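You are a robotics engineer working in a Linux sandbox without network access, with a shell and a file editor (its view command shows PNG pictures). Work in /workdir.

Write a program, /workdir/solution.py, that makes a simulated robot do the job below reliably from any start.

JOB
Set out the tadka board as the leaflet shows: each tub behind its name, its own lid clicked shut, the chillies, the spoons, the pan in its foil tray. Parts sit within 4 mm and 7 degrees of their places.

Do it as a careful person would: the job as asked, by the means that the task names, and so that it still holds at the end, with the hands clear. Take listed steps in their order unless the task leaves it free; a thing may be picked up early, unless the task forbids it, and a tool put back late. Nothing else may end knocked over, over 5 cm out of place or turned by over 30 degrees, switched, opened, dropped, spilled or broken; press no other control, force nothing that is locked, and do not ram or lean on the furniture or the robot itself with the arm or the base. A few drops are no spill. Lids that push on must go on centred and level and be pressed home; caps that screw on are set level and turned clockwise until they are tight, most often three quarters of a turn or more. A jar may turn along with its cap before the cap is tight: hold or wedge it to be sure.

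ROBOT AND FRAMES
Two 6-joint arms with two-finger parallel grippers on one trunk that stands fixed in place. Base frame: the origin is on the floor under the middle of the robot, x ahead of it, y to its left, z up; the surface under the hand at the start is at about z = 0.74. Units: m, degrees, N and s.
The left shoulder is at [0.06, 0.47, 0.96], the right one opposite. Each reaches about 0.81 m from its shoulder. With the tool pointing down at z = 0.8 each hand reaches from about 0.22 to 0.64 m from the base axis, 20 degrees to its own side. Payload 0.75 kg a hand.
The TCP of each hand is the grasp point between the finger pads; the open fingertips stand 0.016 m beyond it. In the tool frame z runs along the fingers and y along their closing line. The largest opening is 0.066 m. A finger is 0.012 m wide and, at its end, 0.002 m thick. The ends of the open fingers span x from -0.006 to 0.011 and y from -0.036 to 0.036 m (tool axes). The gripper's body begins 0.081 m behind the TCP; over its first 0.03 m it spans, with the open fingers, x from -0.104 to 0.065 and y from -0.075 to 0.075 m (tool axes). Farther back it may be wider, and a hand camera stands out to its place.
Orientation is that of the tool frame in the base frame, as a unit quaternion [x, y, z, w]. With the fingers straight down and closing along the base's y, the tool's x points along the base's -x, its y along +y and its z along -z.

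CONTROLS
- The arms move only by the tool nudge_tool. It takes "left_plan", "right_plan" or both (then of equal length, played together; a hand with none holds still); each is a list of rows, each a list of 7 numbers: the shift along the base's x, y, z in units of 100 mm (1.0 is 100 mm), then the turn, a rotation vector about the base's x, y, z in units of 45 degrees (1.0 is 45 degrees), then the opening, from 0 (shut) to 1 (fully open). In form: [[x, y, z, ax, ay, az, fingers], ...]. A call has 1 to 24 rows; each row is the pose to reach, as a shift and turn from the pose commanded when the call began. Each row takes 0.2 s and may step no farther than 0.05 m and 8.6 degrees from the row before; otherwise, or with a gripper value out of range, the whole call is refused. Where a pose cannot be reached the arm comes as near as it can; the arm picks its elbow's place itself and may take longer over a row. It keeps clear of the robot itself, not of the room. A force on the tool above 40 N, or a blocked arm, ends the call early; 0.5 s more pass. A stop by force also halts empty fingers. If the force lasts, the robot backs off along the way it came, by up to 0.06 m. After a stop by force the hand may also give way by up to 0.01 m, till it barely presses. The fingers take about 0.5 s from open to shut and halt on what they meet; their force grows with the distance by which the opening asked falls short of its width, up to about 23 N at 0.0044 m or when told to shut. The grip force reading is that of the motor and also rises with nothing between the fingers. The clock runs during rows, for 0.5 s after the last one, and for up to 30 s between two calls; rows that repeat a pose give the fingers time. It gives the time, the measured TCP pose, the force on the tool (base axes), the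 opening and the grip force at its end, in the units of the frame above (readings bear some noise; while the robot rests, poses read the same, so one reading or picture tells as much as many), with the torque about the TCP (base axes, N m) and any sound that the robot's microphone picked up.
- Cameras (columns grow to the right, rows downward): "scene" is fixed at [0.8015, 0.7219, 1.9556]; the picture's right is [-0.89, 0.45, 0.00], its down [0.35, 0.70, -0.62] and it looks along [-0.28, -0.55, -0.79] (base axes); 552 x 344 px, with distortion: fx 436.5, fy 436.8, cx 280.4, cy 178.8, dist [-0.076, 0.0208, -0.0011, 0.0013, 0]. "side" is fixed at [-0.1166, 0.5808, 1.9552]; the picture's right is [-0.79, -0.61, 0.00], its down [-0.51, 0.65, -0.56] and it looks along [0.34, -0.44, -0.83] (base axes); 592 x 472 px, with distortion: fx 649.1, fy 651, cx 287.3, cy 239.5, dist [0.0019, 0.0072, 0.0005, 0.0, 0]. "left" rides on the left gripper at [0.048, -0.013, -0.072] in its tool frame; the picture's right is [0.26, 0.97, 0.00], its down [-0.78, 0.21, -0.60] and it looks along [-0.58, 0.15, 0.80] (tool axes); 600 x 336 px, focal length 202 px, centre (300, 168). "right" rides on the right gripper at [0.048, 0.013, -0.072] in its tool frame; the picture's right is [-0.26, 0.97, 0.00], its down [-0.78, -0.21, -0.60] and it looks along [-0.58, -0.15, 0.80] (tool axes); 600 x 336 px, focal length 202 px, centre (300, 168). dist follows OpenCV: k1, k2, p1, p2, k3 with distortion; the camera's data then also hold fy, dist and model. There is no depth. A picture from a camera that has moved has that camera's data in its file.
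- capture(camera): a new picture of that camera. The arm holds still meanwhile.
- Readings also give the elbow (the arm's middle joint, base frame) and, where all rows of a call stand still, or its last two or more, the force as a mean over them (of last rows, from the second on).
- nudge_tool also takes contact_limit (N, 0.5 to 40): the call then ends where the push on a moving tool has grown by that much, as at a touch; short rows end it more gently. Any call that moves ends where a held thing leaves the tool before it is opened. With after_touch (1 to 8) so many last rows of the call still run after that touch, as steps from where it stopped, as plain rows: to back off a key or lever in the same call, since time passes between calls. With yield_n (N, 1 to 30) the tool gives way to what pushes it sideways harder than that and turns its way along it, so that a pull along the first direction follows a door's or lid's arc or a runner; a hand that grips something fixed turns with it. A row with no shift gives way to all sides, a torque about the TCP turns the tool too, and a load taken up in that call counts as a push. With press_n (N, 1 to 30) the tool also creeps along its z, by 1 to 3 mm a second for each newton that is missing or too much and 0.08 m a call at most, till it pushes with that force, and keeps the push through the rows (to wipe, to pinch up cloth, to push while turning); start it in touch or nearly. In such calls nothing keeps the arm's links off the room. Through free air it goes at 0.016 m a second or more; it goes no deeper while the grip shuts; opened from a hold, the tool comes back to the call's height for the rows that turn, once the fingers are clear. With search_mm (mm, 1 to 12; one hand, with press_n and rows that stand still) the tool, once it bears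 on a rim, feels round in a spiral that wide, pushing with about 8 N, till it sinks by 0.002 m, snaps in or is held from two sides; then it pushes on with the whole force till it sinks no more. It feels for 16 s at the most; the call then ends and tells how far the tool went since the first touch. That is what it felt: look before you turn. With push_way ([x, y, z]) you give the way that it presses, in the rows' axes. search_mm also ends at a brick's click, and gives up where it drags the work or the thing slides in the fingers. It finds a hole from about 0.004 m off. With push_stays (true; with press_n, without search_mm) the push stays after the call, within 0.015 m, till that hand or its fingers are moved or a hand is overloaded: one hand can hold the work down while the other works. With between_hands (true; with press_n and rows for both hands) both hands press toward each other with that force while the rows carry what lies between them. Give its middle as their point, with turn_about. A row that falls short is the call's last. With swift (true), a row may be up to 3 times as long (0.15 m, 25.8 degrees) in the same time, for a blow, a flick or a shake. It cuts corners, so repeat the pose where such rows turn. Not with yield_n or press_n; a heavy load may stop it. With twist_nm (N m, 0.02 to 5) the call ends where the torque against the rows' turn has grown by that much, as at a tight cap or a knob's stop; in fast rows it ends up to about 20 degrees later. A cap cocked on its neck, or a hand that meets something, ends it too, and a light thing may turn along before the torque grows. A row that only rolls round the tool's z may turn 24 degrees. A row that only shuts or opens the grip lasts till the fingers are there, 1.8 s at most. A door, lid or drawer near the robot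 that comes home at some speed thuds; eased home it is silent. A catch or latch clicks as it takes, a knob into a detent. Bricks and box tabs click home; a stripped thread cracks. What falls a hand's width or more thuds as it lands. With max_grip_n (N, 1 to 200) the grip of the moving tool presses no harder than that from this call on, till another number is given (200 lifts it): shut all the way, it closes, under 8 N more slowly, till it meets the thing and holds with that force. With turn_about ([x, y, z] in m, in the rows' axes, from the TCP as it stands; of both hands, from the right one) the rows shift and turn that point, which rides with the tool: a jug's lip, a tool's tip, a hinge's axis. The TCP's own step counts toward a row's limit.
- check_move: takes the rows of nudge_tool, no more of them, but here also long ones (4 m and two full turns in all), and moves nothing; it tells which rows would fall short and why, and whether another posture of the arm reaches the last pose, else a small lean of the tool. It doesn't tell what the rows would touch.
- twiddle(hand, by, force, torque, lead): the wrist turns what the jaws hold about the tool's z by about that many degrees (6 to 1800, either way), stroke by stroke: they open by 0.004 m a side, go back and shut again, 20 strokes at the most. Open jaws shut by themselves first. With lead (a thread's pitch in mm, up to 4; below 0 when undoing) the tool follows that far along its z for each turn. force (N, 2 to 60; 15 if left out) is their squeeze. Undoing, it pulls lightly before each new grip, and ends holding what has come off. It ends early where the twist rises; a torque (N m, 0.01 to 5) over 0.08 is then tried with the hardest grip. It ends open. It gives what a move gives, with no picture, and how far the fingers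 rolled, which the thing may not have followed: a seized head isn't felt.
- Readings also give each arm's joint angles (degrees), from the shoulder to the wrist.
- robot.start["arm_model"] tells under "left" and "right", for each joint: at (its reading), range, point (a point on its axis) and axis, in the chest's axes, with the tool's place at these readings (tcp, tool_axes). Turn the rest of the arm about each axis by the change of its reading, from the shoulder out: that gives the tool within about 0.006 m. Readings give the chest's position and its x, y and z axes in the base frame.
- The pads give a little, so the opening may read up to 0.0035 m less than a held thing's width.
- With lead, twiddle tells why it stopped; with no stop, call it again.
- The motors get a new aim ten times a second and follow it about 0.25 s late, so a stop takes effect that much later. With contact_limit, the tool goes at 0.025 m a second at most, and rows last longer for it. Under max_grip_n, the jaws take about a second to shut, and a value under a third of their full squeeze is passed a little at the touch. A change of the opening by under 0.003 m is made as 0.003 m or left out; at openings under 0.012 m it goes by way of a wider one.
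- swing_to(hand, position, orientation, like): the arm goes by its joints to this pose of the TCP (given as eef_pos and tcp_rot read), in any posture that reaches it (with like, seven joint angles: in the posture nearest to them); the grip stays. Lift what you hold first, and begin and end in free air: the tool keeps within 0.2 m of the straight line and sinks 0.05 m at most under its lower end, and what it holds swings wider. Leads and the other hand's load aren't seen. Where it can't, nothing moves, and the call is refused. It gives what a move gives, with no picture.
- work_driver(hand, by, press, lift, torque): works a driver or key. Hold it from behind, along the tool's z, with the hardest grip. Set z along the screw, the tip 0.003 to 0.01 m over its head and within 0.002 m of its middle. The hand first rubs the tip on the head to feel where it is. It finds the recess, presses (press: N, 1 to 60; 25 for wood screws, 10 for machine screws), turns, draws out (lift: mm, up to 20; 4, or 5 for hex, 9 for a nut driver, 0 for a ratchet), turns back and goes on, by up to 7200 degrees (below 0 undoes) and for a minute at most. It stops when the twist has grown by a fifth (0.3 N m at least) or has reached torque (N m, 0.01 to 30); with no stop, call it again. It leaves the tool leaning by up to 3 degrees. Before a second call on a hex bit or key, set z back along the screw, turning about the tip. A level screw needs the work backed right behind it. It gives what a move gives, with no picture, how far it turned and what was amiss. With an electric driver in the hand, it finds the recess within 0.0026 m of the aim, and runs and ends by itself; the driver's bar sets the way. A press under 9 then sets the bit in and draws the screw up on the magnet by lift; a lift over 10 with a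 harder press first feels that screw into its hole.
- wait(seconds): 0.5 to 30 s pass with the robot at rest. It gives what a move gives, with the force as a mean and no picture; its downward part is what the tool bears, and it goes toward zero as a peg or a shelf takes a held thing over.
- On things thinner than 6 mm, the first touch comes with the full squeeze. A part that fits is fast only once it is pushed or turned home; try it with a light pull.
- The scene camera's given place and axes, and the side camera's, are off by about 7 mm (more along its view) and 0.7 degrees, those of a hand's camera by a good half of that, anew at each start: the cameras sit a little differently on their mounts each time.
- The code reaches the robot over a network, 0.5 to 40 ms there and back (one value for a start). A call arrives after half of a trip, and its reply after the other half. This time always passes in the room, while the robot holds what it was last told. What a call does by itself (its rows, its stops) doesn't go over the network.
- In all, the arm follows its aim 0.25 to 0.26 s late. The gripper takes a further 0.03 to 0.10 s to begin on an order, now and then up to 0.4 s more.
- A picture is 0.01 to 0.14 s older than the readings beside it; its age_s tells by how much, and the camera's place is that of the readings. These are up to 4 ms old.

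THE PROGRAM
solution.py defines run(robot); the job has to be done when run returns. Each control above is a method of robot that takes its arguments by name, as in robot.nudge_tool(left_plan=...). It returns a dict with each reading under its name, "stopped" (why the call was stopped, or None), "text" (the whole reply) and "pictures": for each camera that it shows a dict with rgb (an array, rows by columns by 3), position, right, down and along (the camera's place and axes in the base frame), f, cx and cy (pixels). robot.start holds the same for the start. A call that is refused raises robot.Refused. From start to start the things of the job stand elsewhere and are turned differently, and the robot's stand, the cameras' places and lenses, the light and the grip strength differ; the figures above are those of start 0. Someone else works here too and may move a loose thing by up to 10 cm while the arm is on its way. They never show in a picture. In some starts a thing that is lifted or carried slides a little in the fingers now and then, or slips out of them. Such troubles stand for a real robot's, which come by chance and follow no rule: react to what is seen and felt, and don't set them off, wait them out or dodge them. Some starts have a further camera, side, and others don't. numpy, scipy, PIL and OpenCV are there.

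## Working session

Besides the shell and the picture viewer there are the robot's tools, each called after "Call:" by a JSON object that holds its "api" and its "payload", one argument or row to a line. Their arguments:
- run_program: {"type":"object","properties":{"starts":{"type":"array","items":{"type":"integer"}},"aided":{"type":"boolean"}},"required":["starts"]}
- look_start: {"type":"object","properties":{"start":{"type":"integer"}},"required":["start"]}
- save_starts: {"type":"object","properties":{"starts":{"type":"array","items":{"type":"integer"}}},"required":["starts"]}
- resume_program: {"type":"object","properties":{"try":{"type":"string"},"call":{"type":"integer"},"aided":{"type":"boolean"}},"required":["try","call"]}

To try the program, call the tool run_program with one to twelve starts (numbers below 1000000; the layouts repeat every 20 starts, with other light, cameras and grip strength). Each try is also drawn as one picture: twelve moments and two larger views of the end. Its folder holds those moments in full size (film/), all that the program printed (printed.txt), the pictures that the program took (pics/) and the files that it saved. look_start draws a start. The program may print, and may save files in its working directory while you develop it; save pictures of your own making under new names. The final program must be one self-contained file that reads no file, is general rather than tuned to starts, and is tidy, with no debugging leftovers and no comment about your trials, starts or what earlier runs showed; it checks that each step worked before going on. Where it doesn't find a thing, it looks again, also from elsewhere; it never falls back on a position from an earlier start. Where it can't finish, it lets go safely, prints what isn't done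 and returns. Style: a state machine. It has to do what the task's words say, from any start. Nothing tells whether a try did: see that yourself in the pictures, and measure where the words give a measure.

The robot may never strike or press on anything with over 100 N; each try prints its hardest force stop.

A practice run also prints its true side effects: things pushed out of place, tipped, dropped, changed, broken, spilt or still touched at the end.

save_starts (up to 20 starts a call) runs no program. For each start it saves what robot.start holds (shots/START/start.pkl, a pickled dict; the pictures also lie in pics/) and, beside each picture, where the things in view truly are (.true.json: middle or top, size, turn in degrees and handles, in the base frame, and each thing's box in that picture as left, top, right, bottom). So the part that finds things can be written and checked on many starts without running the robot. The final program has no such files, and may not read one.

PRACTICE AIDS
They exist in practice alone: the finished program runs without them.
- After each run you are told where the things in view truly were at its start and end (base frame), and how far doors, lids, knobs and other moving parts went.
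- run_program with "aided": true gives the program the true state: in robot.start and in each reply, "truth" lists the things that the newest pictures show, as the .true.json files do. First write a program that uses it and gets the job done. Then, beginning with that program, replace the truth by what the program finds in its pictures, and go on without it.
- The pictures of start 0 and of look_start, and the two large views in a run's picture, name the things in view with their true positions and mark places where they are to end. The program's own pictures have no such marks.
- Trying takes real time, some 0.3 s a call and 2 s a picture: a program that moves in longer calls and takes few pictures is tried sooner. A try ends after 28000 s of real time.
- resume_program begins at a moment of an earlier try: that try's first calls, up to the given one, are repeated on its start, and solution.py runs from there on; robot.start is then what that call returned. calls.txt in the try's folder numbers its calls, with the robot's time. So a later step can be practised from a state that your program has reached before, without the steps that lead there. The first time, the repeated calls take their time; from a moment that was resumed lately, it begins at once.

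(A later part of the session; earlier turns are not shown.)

```bash
cd /workdir/dev; cat > fo21.py <<'E'
from util import *
import sys
foil=Foil(); ims=[]
for rn in sys.argv[1:]:
    run=os.path.basename(glob.glob(f'../runs/{rn}*')[0]); R,L,F=rec(run); lastc=-99
    for n,r in enumerate(R,1):
        if r['held'] is None or 'camera' not in r or r['part']!='foil tray': continue
        v=vw(run,n); tool=v.tool; tip=apply(tool,FINGERTIP); axes=np.kron(np.eye(2),tool[:3,:3])
        guess=tool@r['taken']; rep=L[r['call']][2]; t=truth_of(rep,'foil'); b=None
        for k in range(r['call'],0,-1): b=b or truth_of(L[k][2],'board')
        if np.hypot(*(tip-r['board'][:3,3])[:2])>.2: continue
        new=r['call']-lastc>12; lastc=r['call']
        sl=axes@spread(np.array([5,4,5])*DEG,np.array([3,.6,3])*MM)@axes.T
        f=fit_outline([v],foil.shape,guess,sl,tip,20,tries=3)
        near=unit((tip-guess[:3,3])*(1,1,0)); tg=np.cross(UP,near)
        tc=apply(r['board']@inverse(board_truth([b])),t['centre'])
        def sh(P): d=(apply(P,foil.middle)-tc)/MM; return '%5.1f %5.1f %5.1f t%4.1f'%(d@near,d@tg,d[2],tilt_of(P)/DEG)
        print(rn,n,'%.2f/%d'%(f.share,f.seen),'guess',sh(guess),'fit',sh(f.place),'true t',t['tilt'])
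        if new and len(ims)<4:
            im=canvas(v,1.0); o=foil.shape(apply(inverse(f.place),v.eye)).placed(f.place); o=o[v.sees(o.points,())]
            off,_=find_edges(v,o,1.5)
            for p,e in zip(v.project(o.points),off): cv2.circle(im,tuple(np.rint(p).astype(int).tolist()),1,(0,255,0) if abs(e)<.9 else (255,0,255),-1)
            ims.append(im)
sheet('p',ims,2)
E
python3 fo21.py 054 056 058 059
```

```text
054 4 0.89/85 guess  -2.5   1.5   5.2 t 7.0 fit  -2.6  -0.3  -2.6 t 2.7 true t 2
054 5 0.80/86 guess  -2.9   2.0   5.7 t 6.9 fit  -2.4   0.0  -2.4 t 2.2 true t 2
054 14 0.92/79 guess  -1.1  -1.1   1.0 t 7.0 fit  -0.9  -0.4  -1.4 t 6.1 true t 6
054 15 0.95/81 guess  -0.8  -1.0   0.6 t 6.9 fit  -0.6  -0.2  -1.9 t 6.1 true t 6
054 23 0.68/84 guess  -2.1   0.4   5.8 t 7.2 fit  -1.6  -3.1   1.1 t 5.5 true t 2
054 24 0.68/72 guess  -2.4   0.4   5.9 t 7.1 fit  -1.8   3.4  10.8 t10.8 true t 2
056 4 0.87/82 guess  -1.8  -1.9   3.6 t 6.9 fit  -1.3  -0.6  -1.7 t 4.3 true t 4
056 5 0.88/82 guess  -1.6  -1.6   3.2 t 7.0 fit  -1.3  -0.2  -2.1 t 4.3 true t 4
056 15 0.82/56 guess  -3.5   5.6   2.5 t 6.3 fit  -4.0   7.1  -2.5 t 4.4 true t 3
056 16 0.84/57 guess  -3.1   5.7   2.5 t 6.7 fit  -3.7   7.2  -2.9 t 5.3 true t 3
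056 23 0.88/80 guess  -3.3  -1.7   2.1 t 7.1 fit  -3.2   0.4  -2.1 t 5.8 true t 6
056 24 0.81/80 guess  -3.1  -1.7   1.7 t 7.0 fit  -3.4   0.4  -2.7 t 5.9 true t 6
056 31 0.92/59 guess  -5.7  -1.1   1.3 t 7.7 fit  -5.4   0.9  -1.3 t 6.0 true t 7
056 32 0.83/59 guess  -5.7  -1.6   1.2 t 7.2 fit  -5.3   0.2  -1.4 t 3.9 true t 6
056 33 0.73/60 guess  -2.3   0.6   1.1 t 7.3 fit  -1.9  -0.1  -1.6 t 6.9 true t 8
056 34 0.77/60 guess  -3.0   0.5   0.5 t 7.1 fit  -2.9  -0.2  -2.3 t 7.3 true t 8
058 4 0.81/81 guess  -3.0  -2.2   1.7 t10.0 fit  -1.3  -0.6  -2.9 t12.1 true t 12
058 5 0.88/81 guess  -2.7  -2.4   2.1 t10.1 fit  -0.8  -0.9  -2.0 t12.2 true t 12
058 14 0.89/85 guess  -2.5   0.6   1.4 t10.0 fit  -0.2  -0.8  -6.0 t15.7 true t 13
058 15 0.88/85 guess  -2.6   1.9   1.9 t10.1 fit  -0.2   0.6  -5.7 t15.6 true t 14
059 4 0.84/82 guess  -2.7   0.5   1.6 t10.0 fit  -0.9   1.0  -4.1 t12.8 true t 13
059 5 0.83/83 guess  -2.3  -0.4   1.8 t 9.7 fit  -0.9  -0.9  -3.9 t12.4 true t 12
059 14 0.93/81 guess  -2.0   1.8   0.6 t 9.4 fit  -1.0   0.9  -2.5 t10.5 true t 11
059 15 0.93/81 guess  -1.6   1.9  -0.1 t10.1 fit  -0.5   1.0  -3.0 t11.0 true t 12
```

View /workdir/view/p.png

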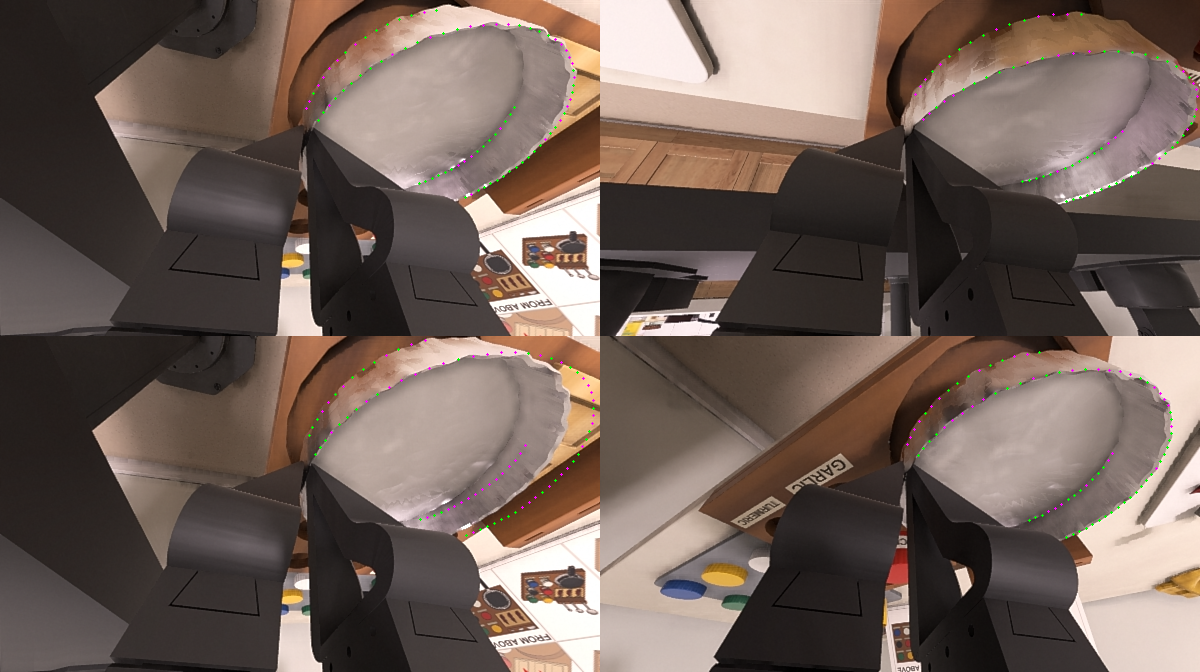

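```bash
cd /workdir/dev; python3 - <<'E'
from ed import sub
sub('60_','''        if not part.seen_in_hand:
            return
        tool, tip = arm.tool, apply(arm.tool, FINGERTIP)
        axes = np.kron(np.eye(2), tool[:3, :3])
        slide = axes @ spread(np.array([1.2, 4, 1.2]) * DEG, np.array([3, 0.6, 3]) * MM) @ axes.T
        leeway = slide if lifted else spread(0.5 * DEG, np.array([2, 2, 0.5]) * MM)
        leeway[2, 2] += (np.ptp(part.swivels) * DEG / 15) ** 2
        fit = max((fit_outline([view], part.shape, spun(tool @ self.taken, turn * DEG, tip), leeway, tip, 20, tries=3)
                   for turn in ((0,) if lifted else part.swivels)), key=lambda fit: fit.merit)
''','''        tool, tip = arm.tool, apply(arm.tool, FINGERTIP)
        guesses, leeway = part.in_grip(tool, tool @ self.taken, lifted)
        fit = max((fit_outline([view], part.shape, guess, leeway, tip, 20, tries=3) for guess in guesses),
                  key=lambda fit: fit.merit)
''')
sub('26_','''    seen_in_hand = True                         # whether the camera can tell how it lies in the fingers
''','')
sub('26_','''    def way_in(self, grip):
        """Poses and pushes, in the frame''','''    def in_grip(self, tool, place, lifted):
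        """Guesses at its pose in the fingers that took it at this place, and how far off they may be."""
        if lifted:
            guesses, leeway = [place], spread_along(tool[:3, :3], (1.2, 4, 1.2), (3, 0.6, 3))
        else:
            guesses = [spun(place, turn * DEG, apply(tool, FINGERTIP)) for turn in self.swivels]
            leeway = spread(0.5 * DEG, np.array([2, 2, 0.5]) * MM)
        leeway[2, 2] += (np.ptp(self.swivels) * DEG / 15) ** 2
        return guesses, leeway

    def way_in(self, grip):
        """Poses and pushes, in the frame''')
sub('26_','''    large, tight, seen_in_hand = True, True, False
''','''    large = tight = True
''')
sub('26_','''    def way_in(self, grip):
        """It fits tightly''','''    def in_grip(self, tool, place, lifted):
        """It droops, and it swings sideways as its wall lines up with the fingers."""
        tip = apply(tool, FINGERTIP)
        near = unit(tip - place[:3, 3] - place[:3, 2] * ((tip - place[:3, 3]) @ place[:3, 2]))
        along = np.cross(place[:3, 2], near)
        guesses = [twisted(place, np.r_[-along * droop * DEG, along * swing * MM], tip)
                   for droop in (0, 3, 6) for swing in (-5, 0, 5)]
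        return guesses, spread_along(np.array([near, along, place[:3, 2]]).T, (3, 3, 0.01), (1.2, 3, 2.5))

    def way_in(self, grip):
        """It fits tightly''')
sub('26_','pinches((60.5, 0, 16.5), (-90, 90), best_lean=25)','pinches((59, 0, 16.5), (-90, 90), best_lean=25)')
sub('26_','''    HELD_AT, TWIST = (135, 315), 15
''','''    HELD_AT, TWIST = (0, 90, 180, 270), 4
    FACET, THIN = 22.5 * DEG, 3.25 * MM
''')
sub('60_','''        part.take(arm)
        if not self.holds():
            raise Setback("the fingers missed it")
''','''        part.take(arm)
        if isinstance(part, Foil) and arm.width > part.THIN and self.tries[part, State.GRASP] % 4 < 3:
            self.tries[part, State.GRASP] += 1
            self.tries[part] -= 1
            self.let_go(arm, part.gape)
            part.place = part.place @ pose(rotation=rot_z(part.FACET / 2))
            return State.APPROACH
        self.tries[part, State.GRASP] = 0
        if not self.holds():
            raise Setback("the fingers missed it")
''')
s=open('../src/10_geometry.py').read(); print(s[s.index('def spread'):][:400])
E
```

```text
Traceback (most recent call last):
  File "<stdin>", line 65, in <module>
ValueError: substring not found
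```

```bash
cd /workdir; grep -n -A5 "^def spread" src/*.py; grep -n "^def \|^class " src/10_geometry.py src/20_vision.py src/40_find.py | cut -d: -f3 | cut -c1-110
```

```text
src/20_vision.py:286:def spread(turn, shift):
src/20_vision.py-287-    """A covariance of a twist from its standard deviations."""
src/20_vision.py-288-    return np.diag(np.r_[np.broadcast_to(turn, 3), np.broadcast_to(shift, 3)] ** 2 + 1e-14)
src/20_vision.py-289-
src/20_vision.py-290-
src/20_vision.py-291-def fit_outline(views, shape, guess, prior, centre=None, search=0, solids=(), tries=1):
def rot_x(a)
def rot_y(a)
def rot_z(a)
def from_rotvec(v)
def to_rotvec(rotation)
def pose(position=(0, 0, 0), rotation=None)
def inverse(matrix)
def apply(matrix, points)
def shifted(matrix, shift)
def raised(matrices, height)
def backed(tools, distance)
def spun(matrix, angle, centre)
def twisted(matrix, twist, centre)
def twist_between(first, second)
def blend(first, second, share)
def yaw_of(matrix)
def tilt_of(matrix)
def levelled(matrix, height)
def wrap(angle)
def norm(vector)
def unit(vectors)
def bearings(angles)
def tool_rotation(heading, lean)
def shoulder(hand)
def forward(hand, q)
def joints_for(hand, tools)
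def slack(joints)
class Paint
class Outline
class Solid
class View
def agreement(slopes, across, step)
def peaks_of(scores, count)
def best_shifts(view, outline, reach, count)
def find_edges(view, outline, reach)
def edge_jacobian(view, points, across, centre)
class Fit
def spread(turn, shift)
def fit_outline(views, shape, guess, prior, centre=None, search=0, solids=(), tries=1)
def sweep(view, slopes, outline, origins, yaws)
def area_round(point, reach)
def clearance(points, solids)
def likely_places(thing, views, solids, rest, height, area, count)
def views_of(thing, place, views, solids, count)
def fit_thing(thing, guess, views, solids, search=0, leeway=None)
def fit_askew(thing, guess, views, solids)
def find(thing, views, solids, area)
```

```bash
cd /workdir/dev; python3 - <<'E'
from ed import sub
sub('20_','''def fit_outline(''','''def spread_along(axes, degrees, millimetres):
    """The same, from deviations about and along these axes."""
    turn = np.kron(np.eye(2), axes)
    return turn @ spread(np.array(degrees) * DEG, np.array(millimetres) * MM) @ turn.T


def fit_outline(''')
s=open('trace.py').read()
s=s.replace("if b is not None and s.part.seen_in_hand: f=","if b is not None: f=")
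open('trace.py','w').write(s)
E
cd ..; cat > exp/x13.py <<'E'
def _T(s,name):
    for n,k,r in s.robot.log[::-1]:
        for t in r.get('truth') or []:
            if name in t['name']: return t
def _ft(s):
    t,b=_T(s,'foil'),_T(s,'board')
    return '%d/%dy%d'%(round(t['centre'][2]*1000-765),t['tilt'],(t['yaw']-b['yaw'])%22.5)
_PS=[(270,),(180,),(270,),(180,),(270,),(180,)]; _INS=['near','far']; _K=[0]
_N=[0]; _ck=Job.check; _HOME=[]; _BACK=[False]; _lw=Job.lower; NUDGES=np.zeros((len(_INS),2))
def _kind(): return _INS[(_K[0]+_N[0]//2)%len(_INS)]
def _lower2(s,nudge):
    if _BACK[0]: return _lw(s,nudge)
    arm=s.transfer.arm; out=[]; mv=arm.move
    g=apply(inverse(s.held),FINGERTIP); near=unit(g*(1,1,0))
    def move(*a,**k): mv(*a,**k); out.append(_ft(s))
    out.append('%s %d %s:'%(_kind(),round(math.atan2(*(s.transfer.target[:3,:3]@near)[1::-1])/DEG)%360,_ft(s)))
    arm.move=move
    try: _lw(s,nudge)
    finally: del arm.move; _log('   ',*out,'w%.1f g%.1f'%(arm.width/MM,arm.grip))
    _K[0]+=1
    return 0. if _K[0]>=len(_INS) or not s.holds() else 1.
Job.lower=_lower2
def _way(s,grip):
    if _BACK[0]: return [(pose(h*MM*UP),NO_PUSH) for h in (20,10,1)]
    near=unit(grip*(1,1,0)); axis=np.eye(3)[np.argmax(abs(near))]*np.sign(near[np.argmax(abs(near))])
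    def stage(turn,tilt,shift,height,pull):
        twist=np.r_[np.cross(UP,near)*tilt*DEG,(near*shift+UP*height)*MM]
        return pose(rotation=rot_z(turn*DEG))@twisted(np.eye(4),twist,grip),pull*near
    if _kind()=='near':
        return ([stage(0,6,-4,24,0),stage(0,6,-4,4,0),stage(0,5,0,4,.5),stage(0,0,0,4,.5),stage(0,-2,0,3,.5)]
            +[stage(t,-2,0,3,.4) for t in (4,-4,7,-7)]+[stage(0,0,0,2,0)])
    return ([stage(0,-10,4,44,0),stage(0,-10,4,24,0),stage(0,-8,0,21,-.6),stage(0,-4,0,15,-.8),stage(0,-2,0,10,-.8)]
        +[stage(t,0,0,z,-.6) for t,z in ((4,9),(-4,8),(7,7),(-7,5))]+[stage(0,0,0,2,0)])
Foil.way_in=_way
Foil.HELD_AT=_PS[0]
def _check(s):
    part=s.part; s.tries[part]=0; s.tries[part,State.PLAN]=0; t=_T(s,'foil'); arm=s.transfer.arm; _K[0]=0
    if not _BACK[0]: _log('  RESULT',_PS[_N[0]],len(s.robot.log),_ft(s))
    if t['tilt']>1: _ck(s)
    else: arm.set_opening(FULL_OPENING); s.look(arm)
    if any(max(q.get('left_grip_force',0),q.get('right_grip_force',0))>20 for n,k,q in s.robot.log[3:]): return State.END
    part.done=False; _BACK[0]=not _BACK[0]; part.tight=not _BACK[0]
    part.goal=inverse(s.scene.board.place)@_HOME[0] if _BACK[0] else Foil().goal
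    if _BACK[0] and _N[0]+1==len(_PS): return State.END
    _N[0]+=not _BACK[0]; Foil.HELD_AT=_PS[_N[0]]
    return State.CHOOSE
Job.check=_check
_ap=Job.approach
def _app(s):
    if not _HOME: _HOME.append(s.part.place.copy())
    s.part.large=not _BACK[0] and not _N[0] and not s.tries[s.part,State.GRASP]; _K[0]=0
    return _ap(s)
Job.approach=_app
_lose0=Thing.lose
def _keep(s):
    s.place=_J[0].scene.board.place@(_J[0].transfer.origin); s.tries=0
Foil.lose=_keep
Job.open_parts=lambda s: [s.scene.foil] if s.tries[State.RECOVER]<4 and s.scene.foil.place is not None else []
Job.inspect=Job.find=lambda s: State.END
Job.bring_board=lambda s: (s.tries.update({State.BRING_BOARD:9}),State.CHOOSE)[1]
def run(robot,_r=run):
    globals()['print']=lambda *a,**k: None
    _r(robot)
_MAX=900
E
python3 dev/build.py dev/trace.py exp/res.py exp/x13.py; python3 -c "import ast;ast.parse(open('solution.py').read())"
```

```text
(no output)
```

Call:
{"api": "resume_program", "payload": {
  "try": "015_start41",
  "call": 215,
  "aided": true
}}

```text
start 41: the program ran to its end; ended at 767 s after 293 calls; force stops 0; side effects: none; picture: runs/060_start41/film.png
truly, at the start (base frame, m): tadka board middle [0.483, 0.03, 0.771], turned -87.0 degrees; ghee tub middle [0.607, -0.195, 0.773], turned -90.0 degrees; hing tub middle [0.527, -0.195, 0.773], turned -90.0 degrees; cumin tub middle [0.607, -0.355, 0.773], turned -90.0 degrees; mustard tub middle [0.527, -0.275, 0.773], turned -90.0 degrees; garlic tub middle [0.539, -0.364, 0.773], turned 158.0 degrees; turmeric tub middle [0.596, -0.288, 0.773], turned 118.0 degrees; large ghee spoon middle [0.609, 0.313, 0.818], turned -92.0 degrees; medium cumin spoon middle [0.61, 0.417, 0.811], turned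 -92.0 degrees; small hing spoon middle [0.606, 0.366, 0.806], turned -92.0 degrees; foil drip tray middle [0.505, 0.426, 0.762], turned -92.0 degrees; black tadka pan middle [0.377, 0.386, 0.77], turned -84.0 degrees; whole chilli middle [0.433, 0.294, 0.755], turned -101.0 degrees; whole chilli middle [0.485, 0.291, 0.755], turned -92.0 degrees; whole chilli middle [0.538, 0.289, 0.755], turned -83.0 degrees; yellow lid middle [0.367, -0.275, 0.755], turned 90.0 degrees
truly, at the end (base frame, m): tadka board middle [0.408, 0.001, 0.771], turned -89.0 degrees; ghee tub middle [0.607, -0.195, 0.773], turned -90.0 degrees; hing tub middle [0.527, -0.195, 0.773], turned -90.0 degrees; cumin tub middle [0.421, -0.036, 0.776], turned -94.0 degrees; mustard tub middle [0.527, -0.275, 0.773], turned -90.0 degrees; garlic tub middle [0.539, -0.364, 0.773], turned 157.0 degrees; turmeric tub middle [0.613, -0.263, 0.773], turned 119.0 degrees; large ghee spoon middle [0.617, 0.312, 0.818], turned -91.0 degrees; medium cumin spoon middle [0.616, 0.417, 0.811], turned -91.0 degrees; small hing spoon middle [0.612, 0.365, 0.806], turned -91.0 degrees; foil drip tray middle [0.347, 0.074, 0.765], turned -123.0 degrees; black tadka pan middle [0.383, 0.378, 0.77], turned -83.0 degrees; whole chilli middle [0.459, 0.034, 0.774], turned 1.0 degrees; whole chilli middle [0.499, 0.284, 0.755], turned -89.0 degrees; whole chilli middle [0.55, 0.285, 0.755], turned -79.0 degrees; yellow lid middle [0.367, -0.275, 0.755], turned 90.0 degrees
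```

```bash
cd /workdir/dev; ./lg.sh 060 | grep -v -E "refit|GRASP|head|lower|held p" | awk '/nip/{print "  nip n="NF-1,$NF; next}{print}'; python3 fo12.py 060 | grep -v tilted | cut -c1-22 | tr '\n' ';'
```

```text
  nip n=18 3.6/2.4
  w 23.7 g 0.0
  nip n=9 3.6/2.8
  w 24.6 g 0.0
  nip n=16 3.3/3.3
  w 24.3 g 0.1
  !! Setback the fingers did not get round it
RECOVER foil tray #115 t495
  nip n=20 3.3/2.5
  w 3.3 g 3.5
    near 265 31/6y15: 11/6y15 11/7y12 8/8y13 7/7y12 5/4y16 7/7y7 3/3y17 7/7y4 4/3y11 w3.0 g2.4
    far 264 37/10y12: 17/10y12 17/8y12 14/2y12 12/0y12 11/3y15 12/3y7 9/4y18 8/5y4 5/5y11 w3.0 g1.9
  RESULT (270,) 201 0/0y11
  nip n=7 3.9/2.8
  w 24.0 g 0.0
  nip n=7 4.2/3.0
  w 24.0 g 0.1
  nip n=12 3.9/2.5
  w 23.7 g 0.0
  !! Setback no grasp will do
RECOVER foil tray #287 t735
  !! Setback no grasp will do
RECOVER foil tray #290 t751
  !! Setback no grasp will do
RECOVER foil tray #293 t767
real 406s
0 3 R 60.1 e 0.0 minor;19 1 R 59.9 e 1.0 mino;29 1 R 57.4 e 1.7 mino;46 2 R 59.7 e 0.7 mino;67 3 R 61.0 e 0.5 mino;75 2 R 55.5 e 1.4 mino;83 2 R 60.6 e 0.4 mino;96 1 R 60.2 e 0.7 mino;
```

```bash
cd /workdir/dev; grep -n -E "SET_DOWN|held p|GRASP|nip|refit" ../runs/060_start41/log.txt | cut -c1-175 | head -24; python3 fo20.py 060 168 202 60 | cut -c1-70
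```

```text
4:  refit foil tray p3 ok 0.81/289 change r[-0. -0.  0.] s[-1.4  0.4  0.6] 
5:GRASP foil tray #6 t359
6:  nip 4.2/0.2 4.5/0.2 4.8/0.1 3.9/0.9 3.6/1.5 3.9/1.5 3.9/0.6 3.9/0.6 3.9/0.9 4.5/0.6 3.6/2.2 3.6/1.6 3.6/1.9 4.2/0.0 3.6/1.8 4.2/1.0 4.5/0.0 3.6/2.4
9:  refit foil tray p4 ok 0.81/86 change r[-0. -0. -0.] s[ 0.1 -1.7  0.1] 
10:GRASP foil tray #49 t414
11:  nip 5.1/0.1 3.9/0.5 4.2/0.5 3.9/0.9 4.5/0.1 3.6/1.7 3.9/1.2 3.6/2.1 3.6/2.8
14:  refit foil tray p5 ok 0.73/94 change r[-0. -0. -0.] s[ 2.1 -1.5 -0.6] 
15:GRASP foil tray #74 t442
16:  nip 5.4/0.2 4.5/0.1 4.5/0.1 5.1/0.1 4.5/0.1 4.8/0.0 3.6/0.4 3.6/2.2 3.9/0.1 3.6/0.7 3.6/1.1 3.6/0.7 3.3/1.9 3.3/1.8 3.0/0.5 3.3/3.3
19:  refit foil tray p6 ok 0.79/104 change r[-0. -0.  0.] s[-0.2 -4.8 -0.8] 
20:GRASP foil tray #113 t490
26:  refit foil tray p7 ok 0.76/87 change r[ 0. -0.  0.] s[ 4.  -2.5  1.2] 
27:GRASP foil tray #120 t504
28:  nip 3.9/0.1 4.2/0.4 4.2/0.0 4.2/0.2 3.6/1.4 3.6/0.9 3.9/0.8 3.9/1.8 3.6/1.7 3.6/2.4 3.6/1.5 3.6/1.2 3.3/2.2 3.6/1.3 3.9/0.1 3.9/0.5 4.2/0.1 4.2/0.1 3.9/0.3 3.3/2.5
31:SET_DOWN foil tray #166 t564
32:  held p8 0.92/75 r[ 1.1  0.4 -0.2] s[-4.7 -0.2  2.5] w 3.3 board 0.90/115 
33:  held p9 0.96/75 r[ 1.6  0.3 -0.3] s[-4.8 -0.9  1.3] w 3.3 board 0.89/130 
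37:  held p10 0.92/75 r[ 5.2 -3.7 -0.7] s[-6.2 -0.6  1.5] w 3.3 board 0.91/134 
38:  held p11 0.97/75 r[ 4.8 -3.5 -0.6] s[-6.6 -1.   2.2] w 3.3 board 0.98/152 
46:  refit foil tray p13 ok 0.78/80 0.88/81 0.57/82 0.44/96 0.38/96 0.56/80 0.37/87 0.60/81 0.42/92 0.56/80 0.52/89 0.49/81 0.72/82 0.46/80 0.63/99 0.40/88 0.55/88 0.43/89 0.4
50:  refit foil tray p14 ok 0.69/81 0.94/81 0.34/97 0.44/85 0.48/82 0.40/78 0.41/97 0.34/80 0.43/94 0.38/81 0.50/96 0.48/81 0.44/97 0.55/87 0.64/91 0.53/89 0.53/97 0.55/87 0.4
51:GRASP foil tray #206 t620
52:  nip 4.2/1.6 4.8/0.2 4.2/1.8 4.8/0.2 4.5/0.1 4.5/0.5 3.9/2.8
55:  refit foil tray p15 ok 0.90/82 0.94/82 0.37/81 0.39/89 0.41/86 0.38/79 0.47/97 0.36/81 0.45/80 0.41/83 0.46/95 0.49/85 0.49/98 0.52/90 0.48/94 0.54/91 0.54/96 0.41/95 0.5
```

```bash
cd /workdir/dev; cat > fo22.py <<'E'
from util import *
import sys
run=os.path.basename(glob.glob(f'../runs/{sys.argv[1]}*')[0]); R,L,F=rec(run); B=None
a0,a1=int(sys.argv[2]),int(sys.argv[3]); st=int((sys.argv+[1])[4]); t=None
for k,(n,a,r) in enumerate(L):
    B=truth_of(r,'board') or B; t=truth_of(r,'foil') or t
    if a0<=k<=a1 and n=='nudge_tool' and (k-a0)%st==0:
        h='left' if 'left_plan' in a else 'right'
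        e=[x for x in R if x['call']<=k and x['hand']==h and 'tool' in x][-1]
        rd=[x[2] for x in L[:e['call']+1] if h+'_eef_pos' in x[2]][-1]
        W=e['tool']@inverse(read_tool(h,rd))@read_tool(h,r); T=inverse(e['board'])@W
        tip=apply(T,FINGERTIP)/MM-[-71.4,-60.2,-13.8]
        c=apply(inverse(board_truth([B])),t['centre'])/MM-[-71.4,-60.2,0]
        hd=math.atan2(T[1,1],T[0,1])/DEG; y=t['yaw']-B['yaw']; d=tip-c
        print(k,'tip %.1f %.1f %.1f'%tuple(tip),'hd %.1f T%.0f'%(hd%180,math.asin(T[2,1])/DEG),round(r[h+'_gripper_width']*1000,1),r[h+'_grip_force'],'| c %.0f %.0f %.0f'%tuple(c),'t%d'%t['tilt'],'y%.0f'%(y%22.5),'mis %.0f'%((hd-y)%22.5-11.25),'at %.0f'%((math.atan2(d[1],d[0])/DEG-y)%22.5-11.25))
E
python3 fo22.py 060 166 200; for k in 11 45 53 70 78 109 126 162; do python3 fo22.py 060 $k $k | cut -d' ' -f1,9,10,16-; done
```

```text
166 tip -7.3 -61.3 40.0 hd 90.1 T5 3.3 2.8 | c -1 2 39 t4 y15 mis -4 at -10
168 tip -4.6 -53.9 41.6 hd 90.3 T7 3.3 3.3 | c -3 2 31 t6 y15 mis -3 at -6
170 tip -4.7 -54.6 39.2 hd 90.2 T7 3.3 3.0 | c -4 1 30 t6 y15 mis -4 at -5
171 tip -5.3 -53.6 19.3 hd 89.8 T8 3.3 3.2 | c -4 2 10 t6 y15 mis -4 at -6
172 tip -6.7 -58.5 19.0 hd 89.9 T6 3.3 3.7 | c -2 -3 10 t7 y12 mis -1 at -6
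173 tip -5.0 -59.7 20.7 hd 89.8 T5 3.3 3.2 | c -2 -3 10 t7 y13 mis -2 at -5
174 tip -4.7 -59.4 18.0 hd 90.1 T2 3.0 2.2 | c -2 -3 7 t8 y13 mis -2 at -5
175 tip -4.5 -59.3 19.3 hd 90.1 T-0 3.0 1.8 | c -2 -2 6 t7 y12 mis -1 at -4
176 tip -1.6 -58.0 18.8 hd 93.7 T-1 2.7 1.5 | c -3 -1 4 t4 y16 mis -1 at -4
177 tip -7.9 -58.7 20.4 hd 86.0 T-1 3.0 2.3 | c 0 -2 6 t7 y7 mis 0 at -4
178 tip 0.5 -57.7 18.1 hd 96.8 T-1 3.0 2.5 | c -3 -1 2 t3 y17 mis 1 at -3
179 tip -11.1 -58.3 20.8 hd 82.7 T-0 3.0 2.6 | c 0 -2 6 t7 y4 mis -0 at -4
180 tip -6.1 -57.3 18.8 hd 89.8 T2 3.0 2.4 | c -3 -1 3 t3 y11 mis 0 at -3
181 tip -7.0 -53.9 37.3 hd 90.0 T7 3.3 3.0 | c -4 2 24 t5 y12 mis -1 at -4
183 tip -6.8 -65.7 57.4 hd 89.8 T-5 3.3 2.9 | c -6 -10 31 t9 y12 mis -1 at -2
184 tip -6.6 -64.2 59.6 hd 89.7 T-5 3.3 3.0 | c -5 -8 33 t10 y12 mis -1 at -3
185 tip -5.7 -62.3 60.8 hd 89.9 T-5 3.3 2.9 | c -5 -6 35 t9 y13 mis -2 at -3
186 tip -5.2 -63.7 61.2 hd 89.8 T-5 3.3 3.5 | c -4 -8 35 t9 y12 mis -1 at -2
188 tip -7.1 -62.3 61.6 hd 89.9 T-5 3.3 2.6 | c -5 -8 36 t10 y12 mis -1 at -3
189 tip -6.2 -61.4 42.4 hd 89.9 T-5 3.3 3.1 | c -3 -7 16 t10 y12 mis -1 at -5
190 tip -6.2 -53.8 39.4 hd 90.1 T-3 3.3 3.0 | c -3 1 16 t8 y12 mis -1 at -5
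191 tip -7.5 -52.0 32.9 hd 90.4 T1 3.3 2.7 | c -4 3 14 t3 y12 mis -0 at -5
192 tip -9.7 -54.0 31.4 hd 90.3 T1 3.3 2.3 | c -6 1 13 t2 y12 mis -0 at -5
193 tip -9.3 -53.4 27.5 hd 90.0 T3 3.0 1.6 | c -5 1 11 t0 y12 mis -1 at -6
194 tip -7.0 -54.4 22.6 hd 94.1 T5 3.0 2.5 | c -5 1 10 t3 y15 mis 0 at -6
195 tip -13.7 -53.9 25.3 hd 86.4 T5 3.3 2.4 | c -4 1 11 t3 y7 mis 1 at -6
196 tip -3.3 -55.6 21.9 hd 97.0 T5 3.0 2.7 | c -4 -1 8 t4 y18 mis 0 at -6
197 tip -16.2 -53.0 22.5 hd 83.4 T5 3.3 3.3 | c -4 1 7 t5 y4 mis 1 at -6
198 tip -9.5 -55.4 17.6 hd 90.1 T5 3.0 1.9 | c -4 0 4 t5 y11 mis 0 at -6
199 tip -9.1 -56.1 17.3 hd 90.2 T5 24.0 0.1 | c -3 0 -1 t0 y11 mis 0 at -6
200 tip -14.0 -62.6 65.7 hd 90.2 T4 24.0 0.0 | c -3 0 -1 t0 y11 mis 0 at -10
11 11.1 0.1 t0 y20 mis 6 at 9
45 3.6 2.5 t0 y22 mis 5 at 10
53 5.1 0.1 t0 y22 mis -7 at -2
70 3.6 1.9 t0 y20 mis -5 at -1
78 5.4 0.2 t0 y20 mis 6 at 9
109 3.3 3.1 t0 y3 mis 1 at 9
126 11.1 0.0 t0 y5 mis -5 at -4
162 7.5 0.0 t0 y4 mis -4 at -4
```

```bash
cd /workdir
python3 - <<'E'
s=open('exp/x13.py').read()
s=s.replace("_PS=[(270,),(180,),(270,),(180,),(270,),(180,)]","Foil.THIN=1\n_PS=[(225,),(45,),(225,),(45,),(225,),(45,)]")
a=s.index("    if _kind()=='near':"); b=s.index("Foil.way_in=_way")
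s=s[:a]+"""    near=bearings(math.atan2(*(_J[0].transfer.target[:3,:3].T@bearings(Foil.HELD_AT[0]*DEG))[1::-1])); T=(4,8,12,6,0,-4,-8,-12,-6,0)
    if _kind()=='near':
        return ([stage(0,5,-3,24,0),stage(0,5,-3,6,0),stage(0,4,0,6,.5),stage(0,1,0,6,.5)]
            +[stage(t,1,0,5,.5) for t in T]+[stage(0,0,0,2,0)])
    return ([stage(0,-8,3,38,0),stage(0,-8,3,20,0),stage(0,-7,0,18,-.6),stage(0,-4,0,12,-.6)]
        +[stage(t,-3,0,9,-.6) for t in T]+[stage(0,0,0,2,0)])
"""+s[b:]
s=s.replace("s.part.large=not _BACK[0] and not _N[0] and not s.tries[s.part,State.GRASP]; _K[0]=0","_K[0]=0")
s=s.replace("def _kind(): return _INS[(_K[0]+_N[0]//2)%len(_INS)]","def _kind(): return _INS[(_K[0]+_N[0]//2)%len(_INS)]\nFoil.TWIST=10")
open('exp/x13.py','w').write(s)
E
python3 dev/build.py dev/trace.py exp/res.py exp/x13.py; python3 -c "import ast;ast.parse(open('solution.py').read())"; tail -20 runs/060_start41/log.txt | grep -E "PLAN|head|Setback" | head
```

```text
PLAN foil tray #254 t681
  left head -59->-15 lean 10 off 0mm 45d cpu 1.6
PLAN foil tray #287 t735
  !! Setback no grasp will do
PLAN foil tray #290 t751
  !! Setback no grasp will do
PLAN foil tray #293 t767
  !! Setback no grasp will do
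```

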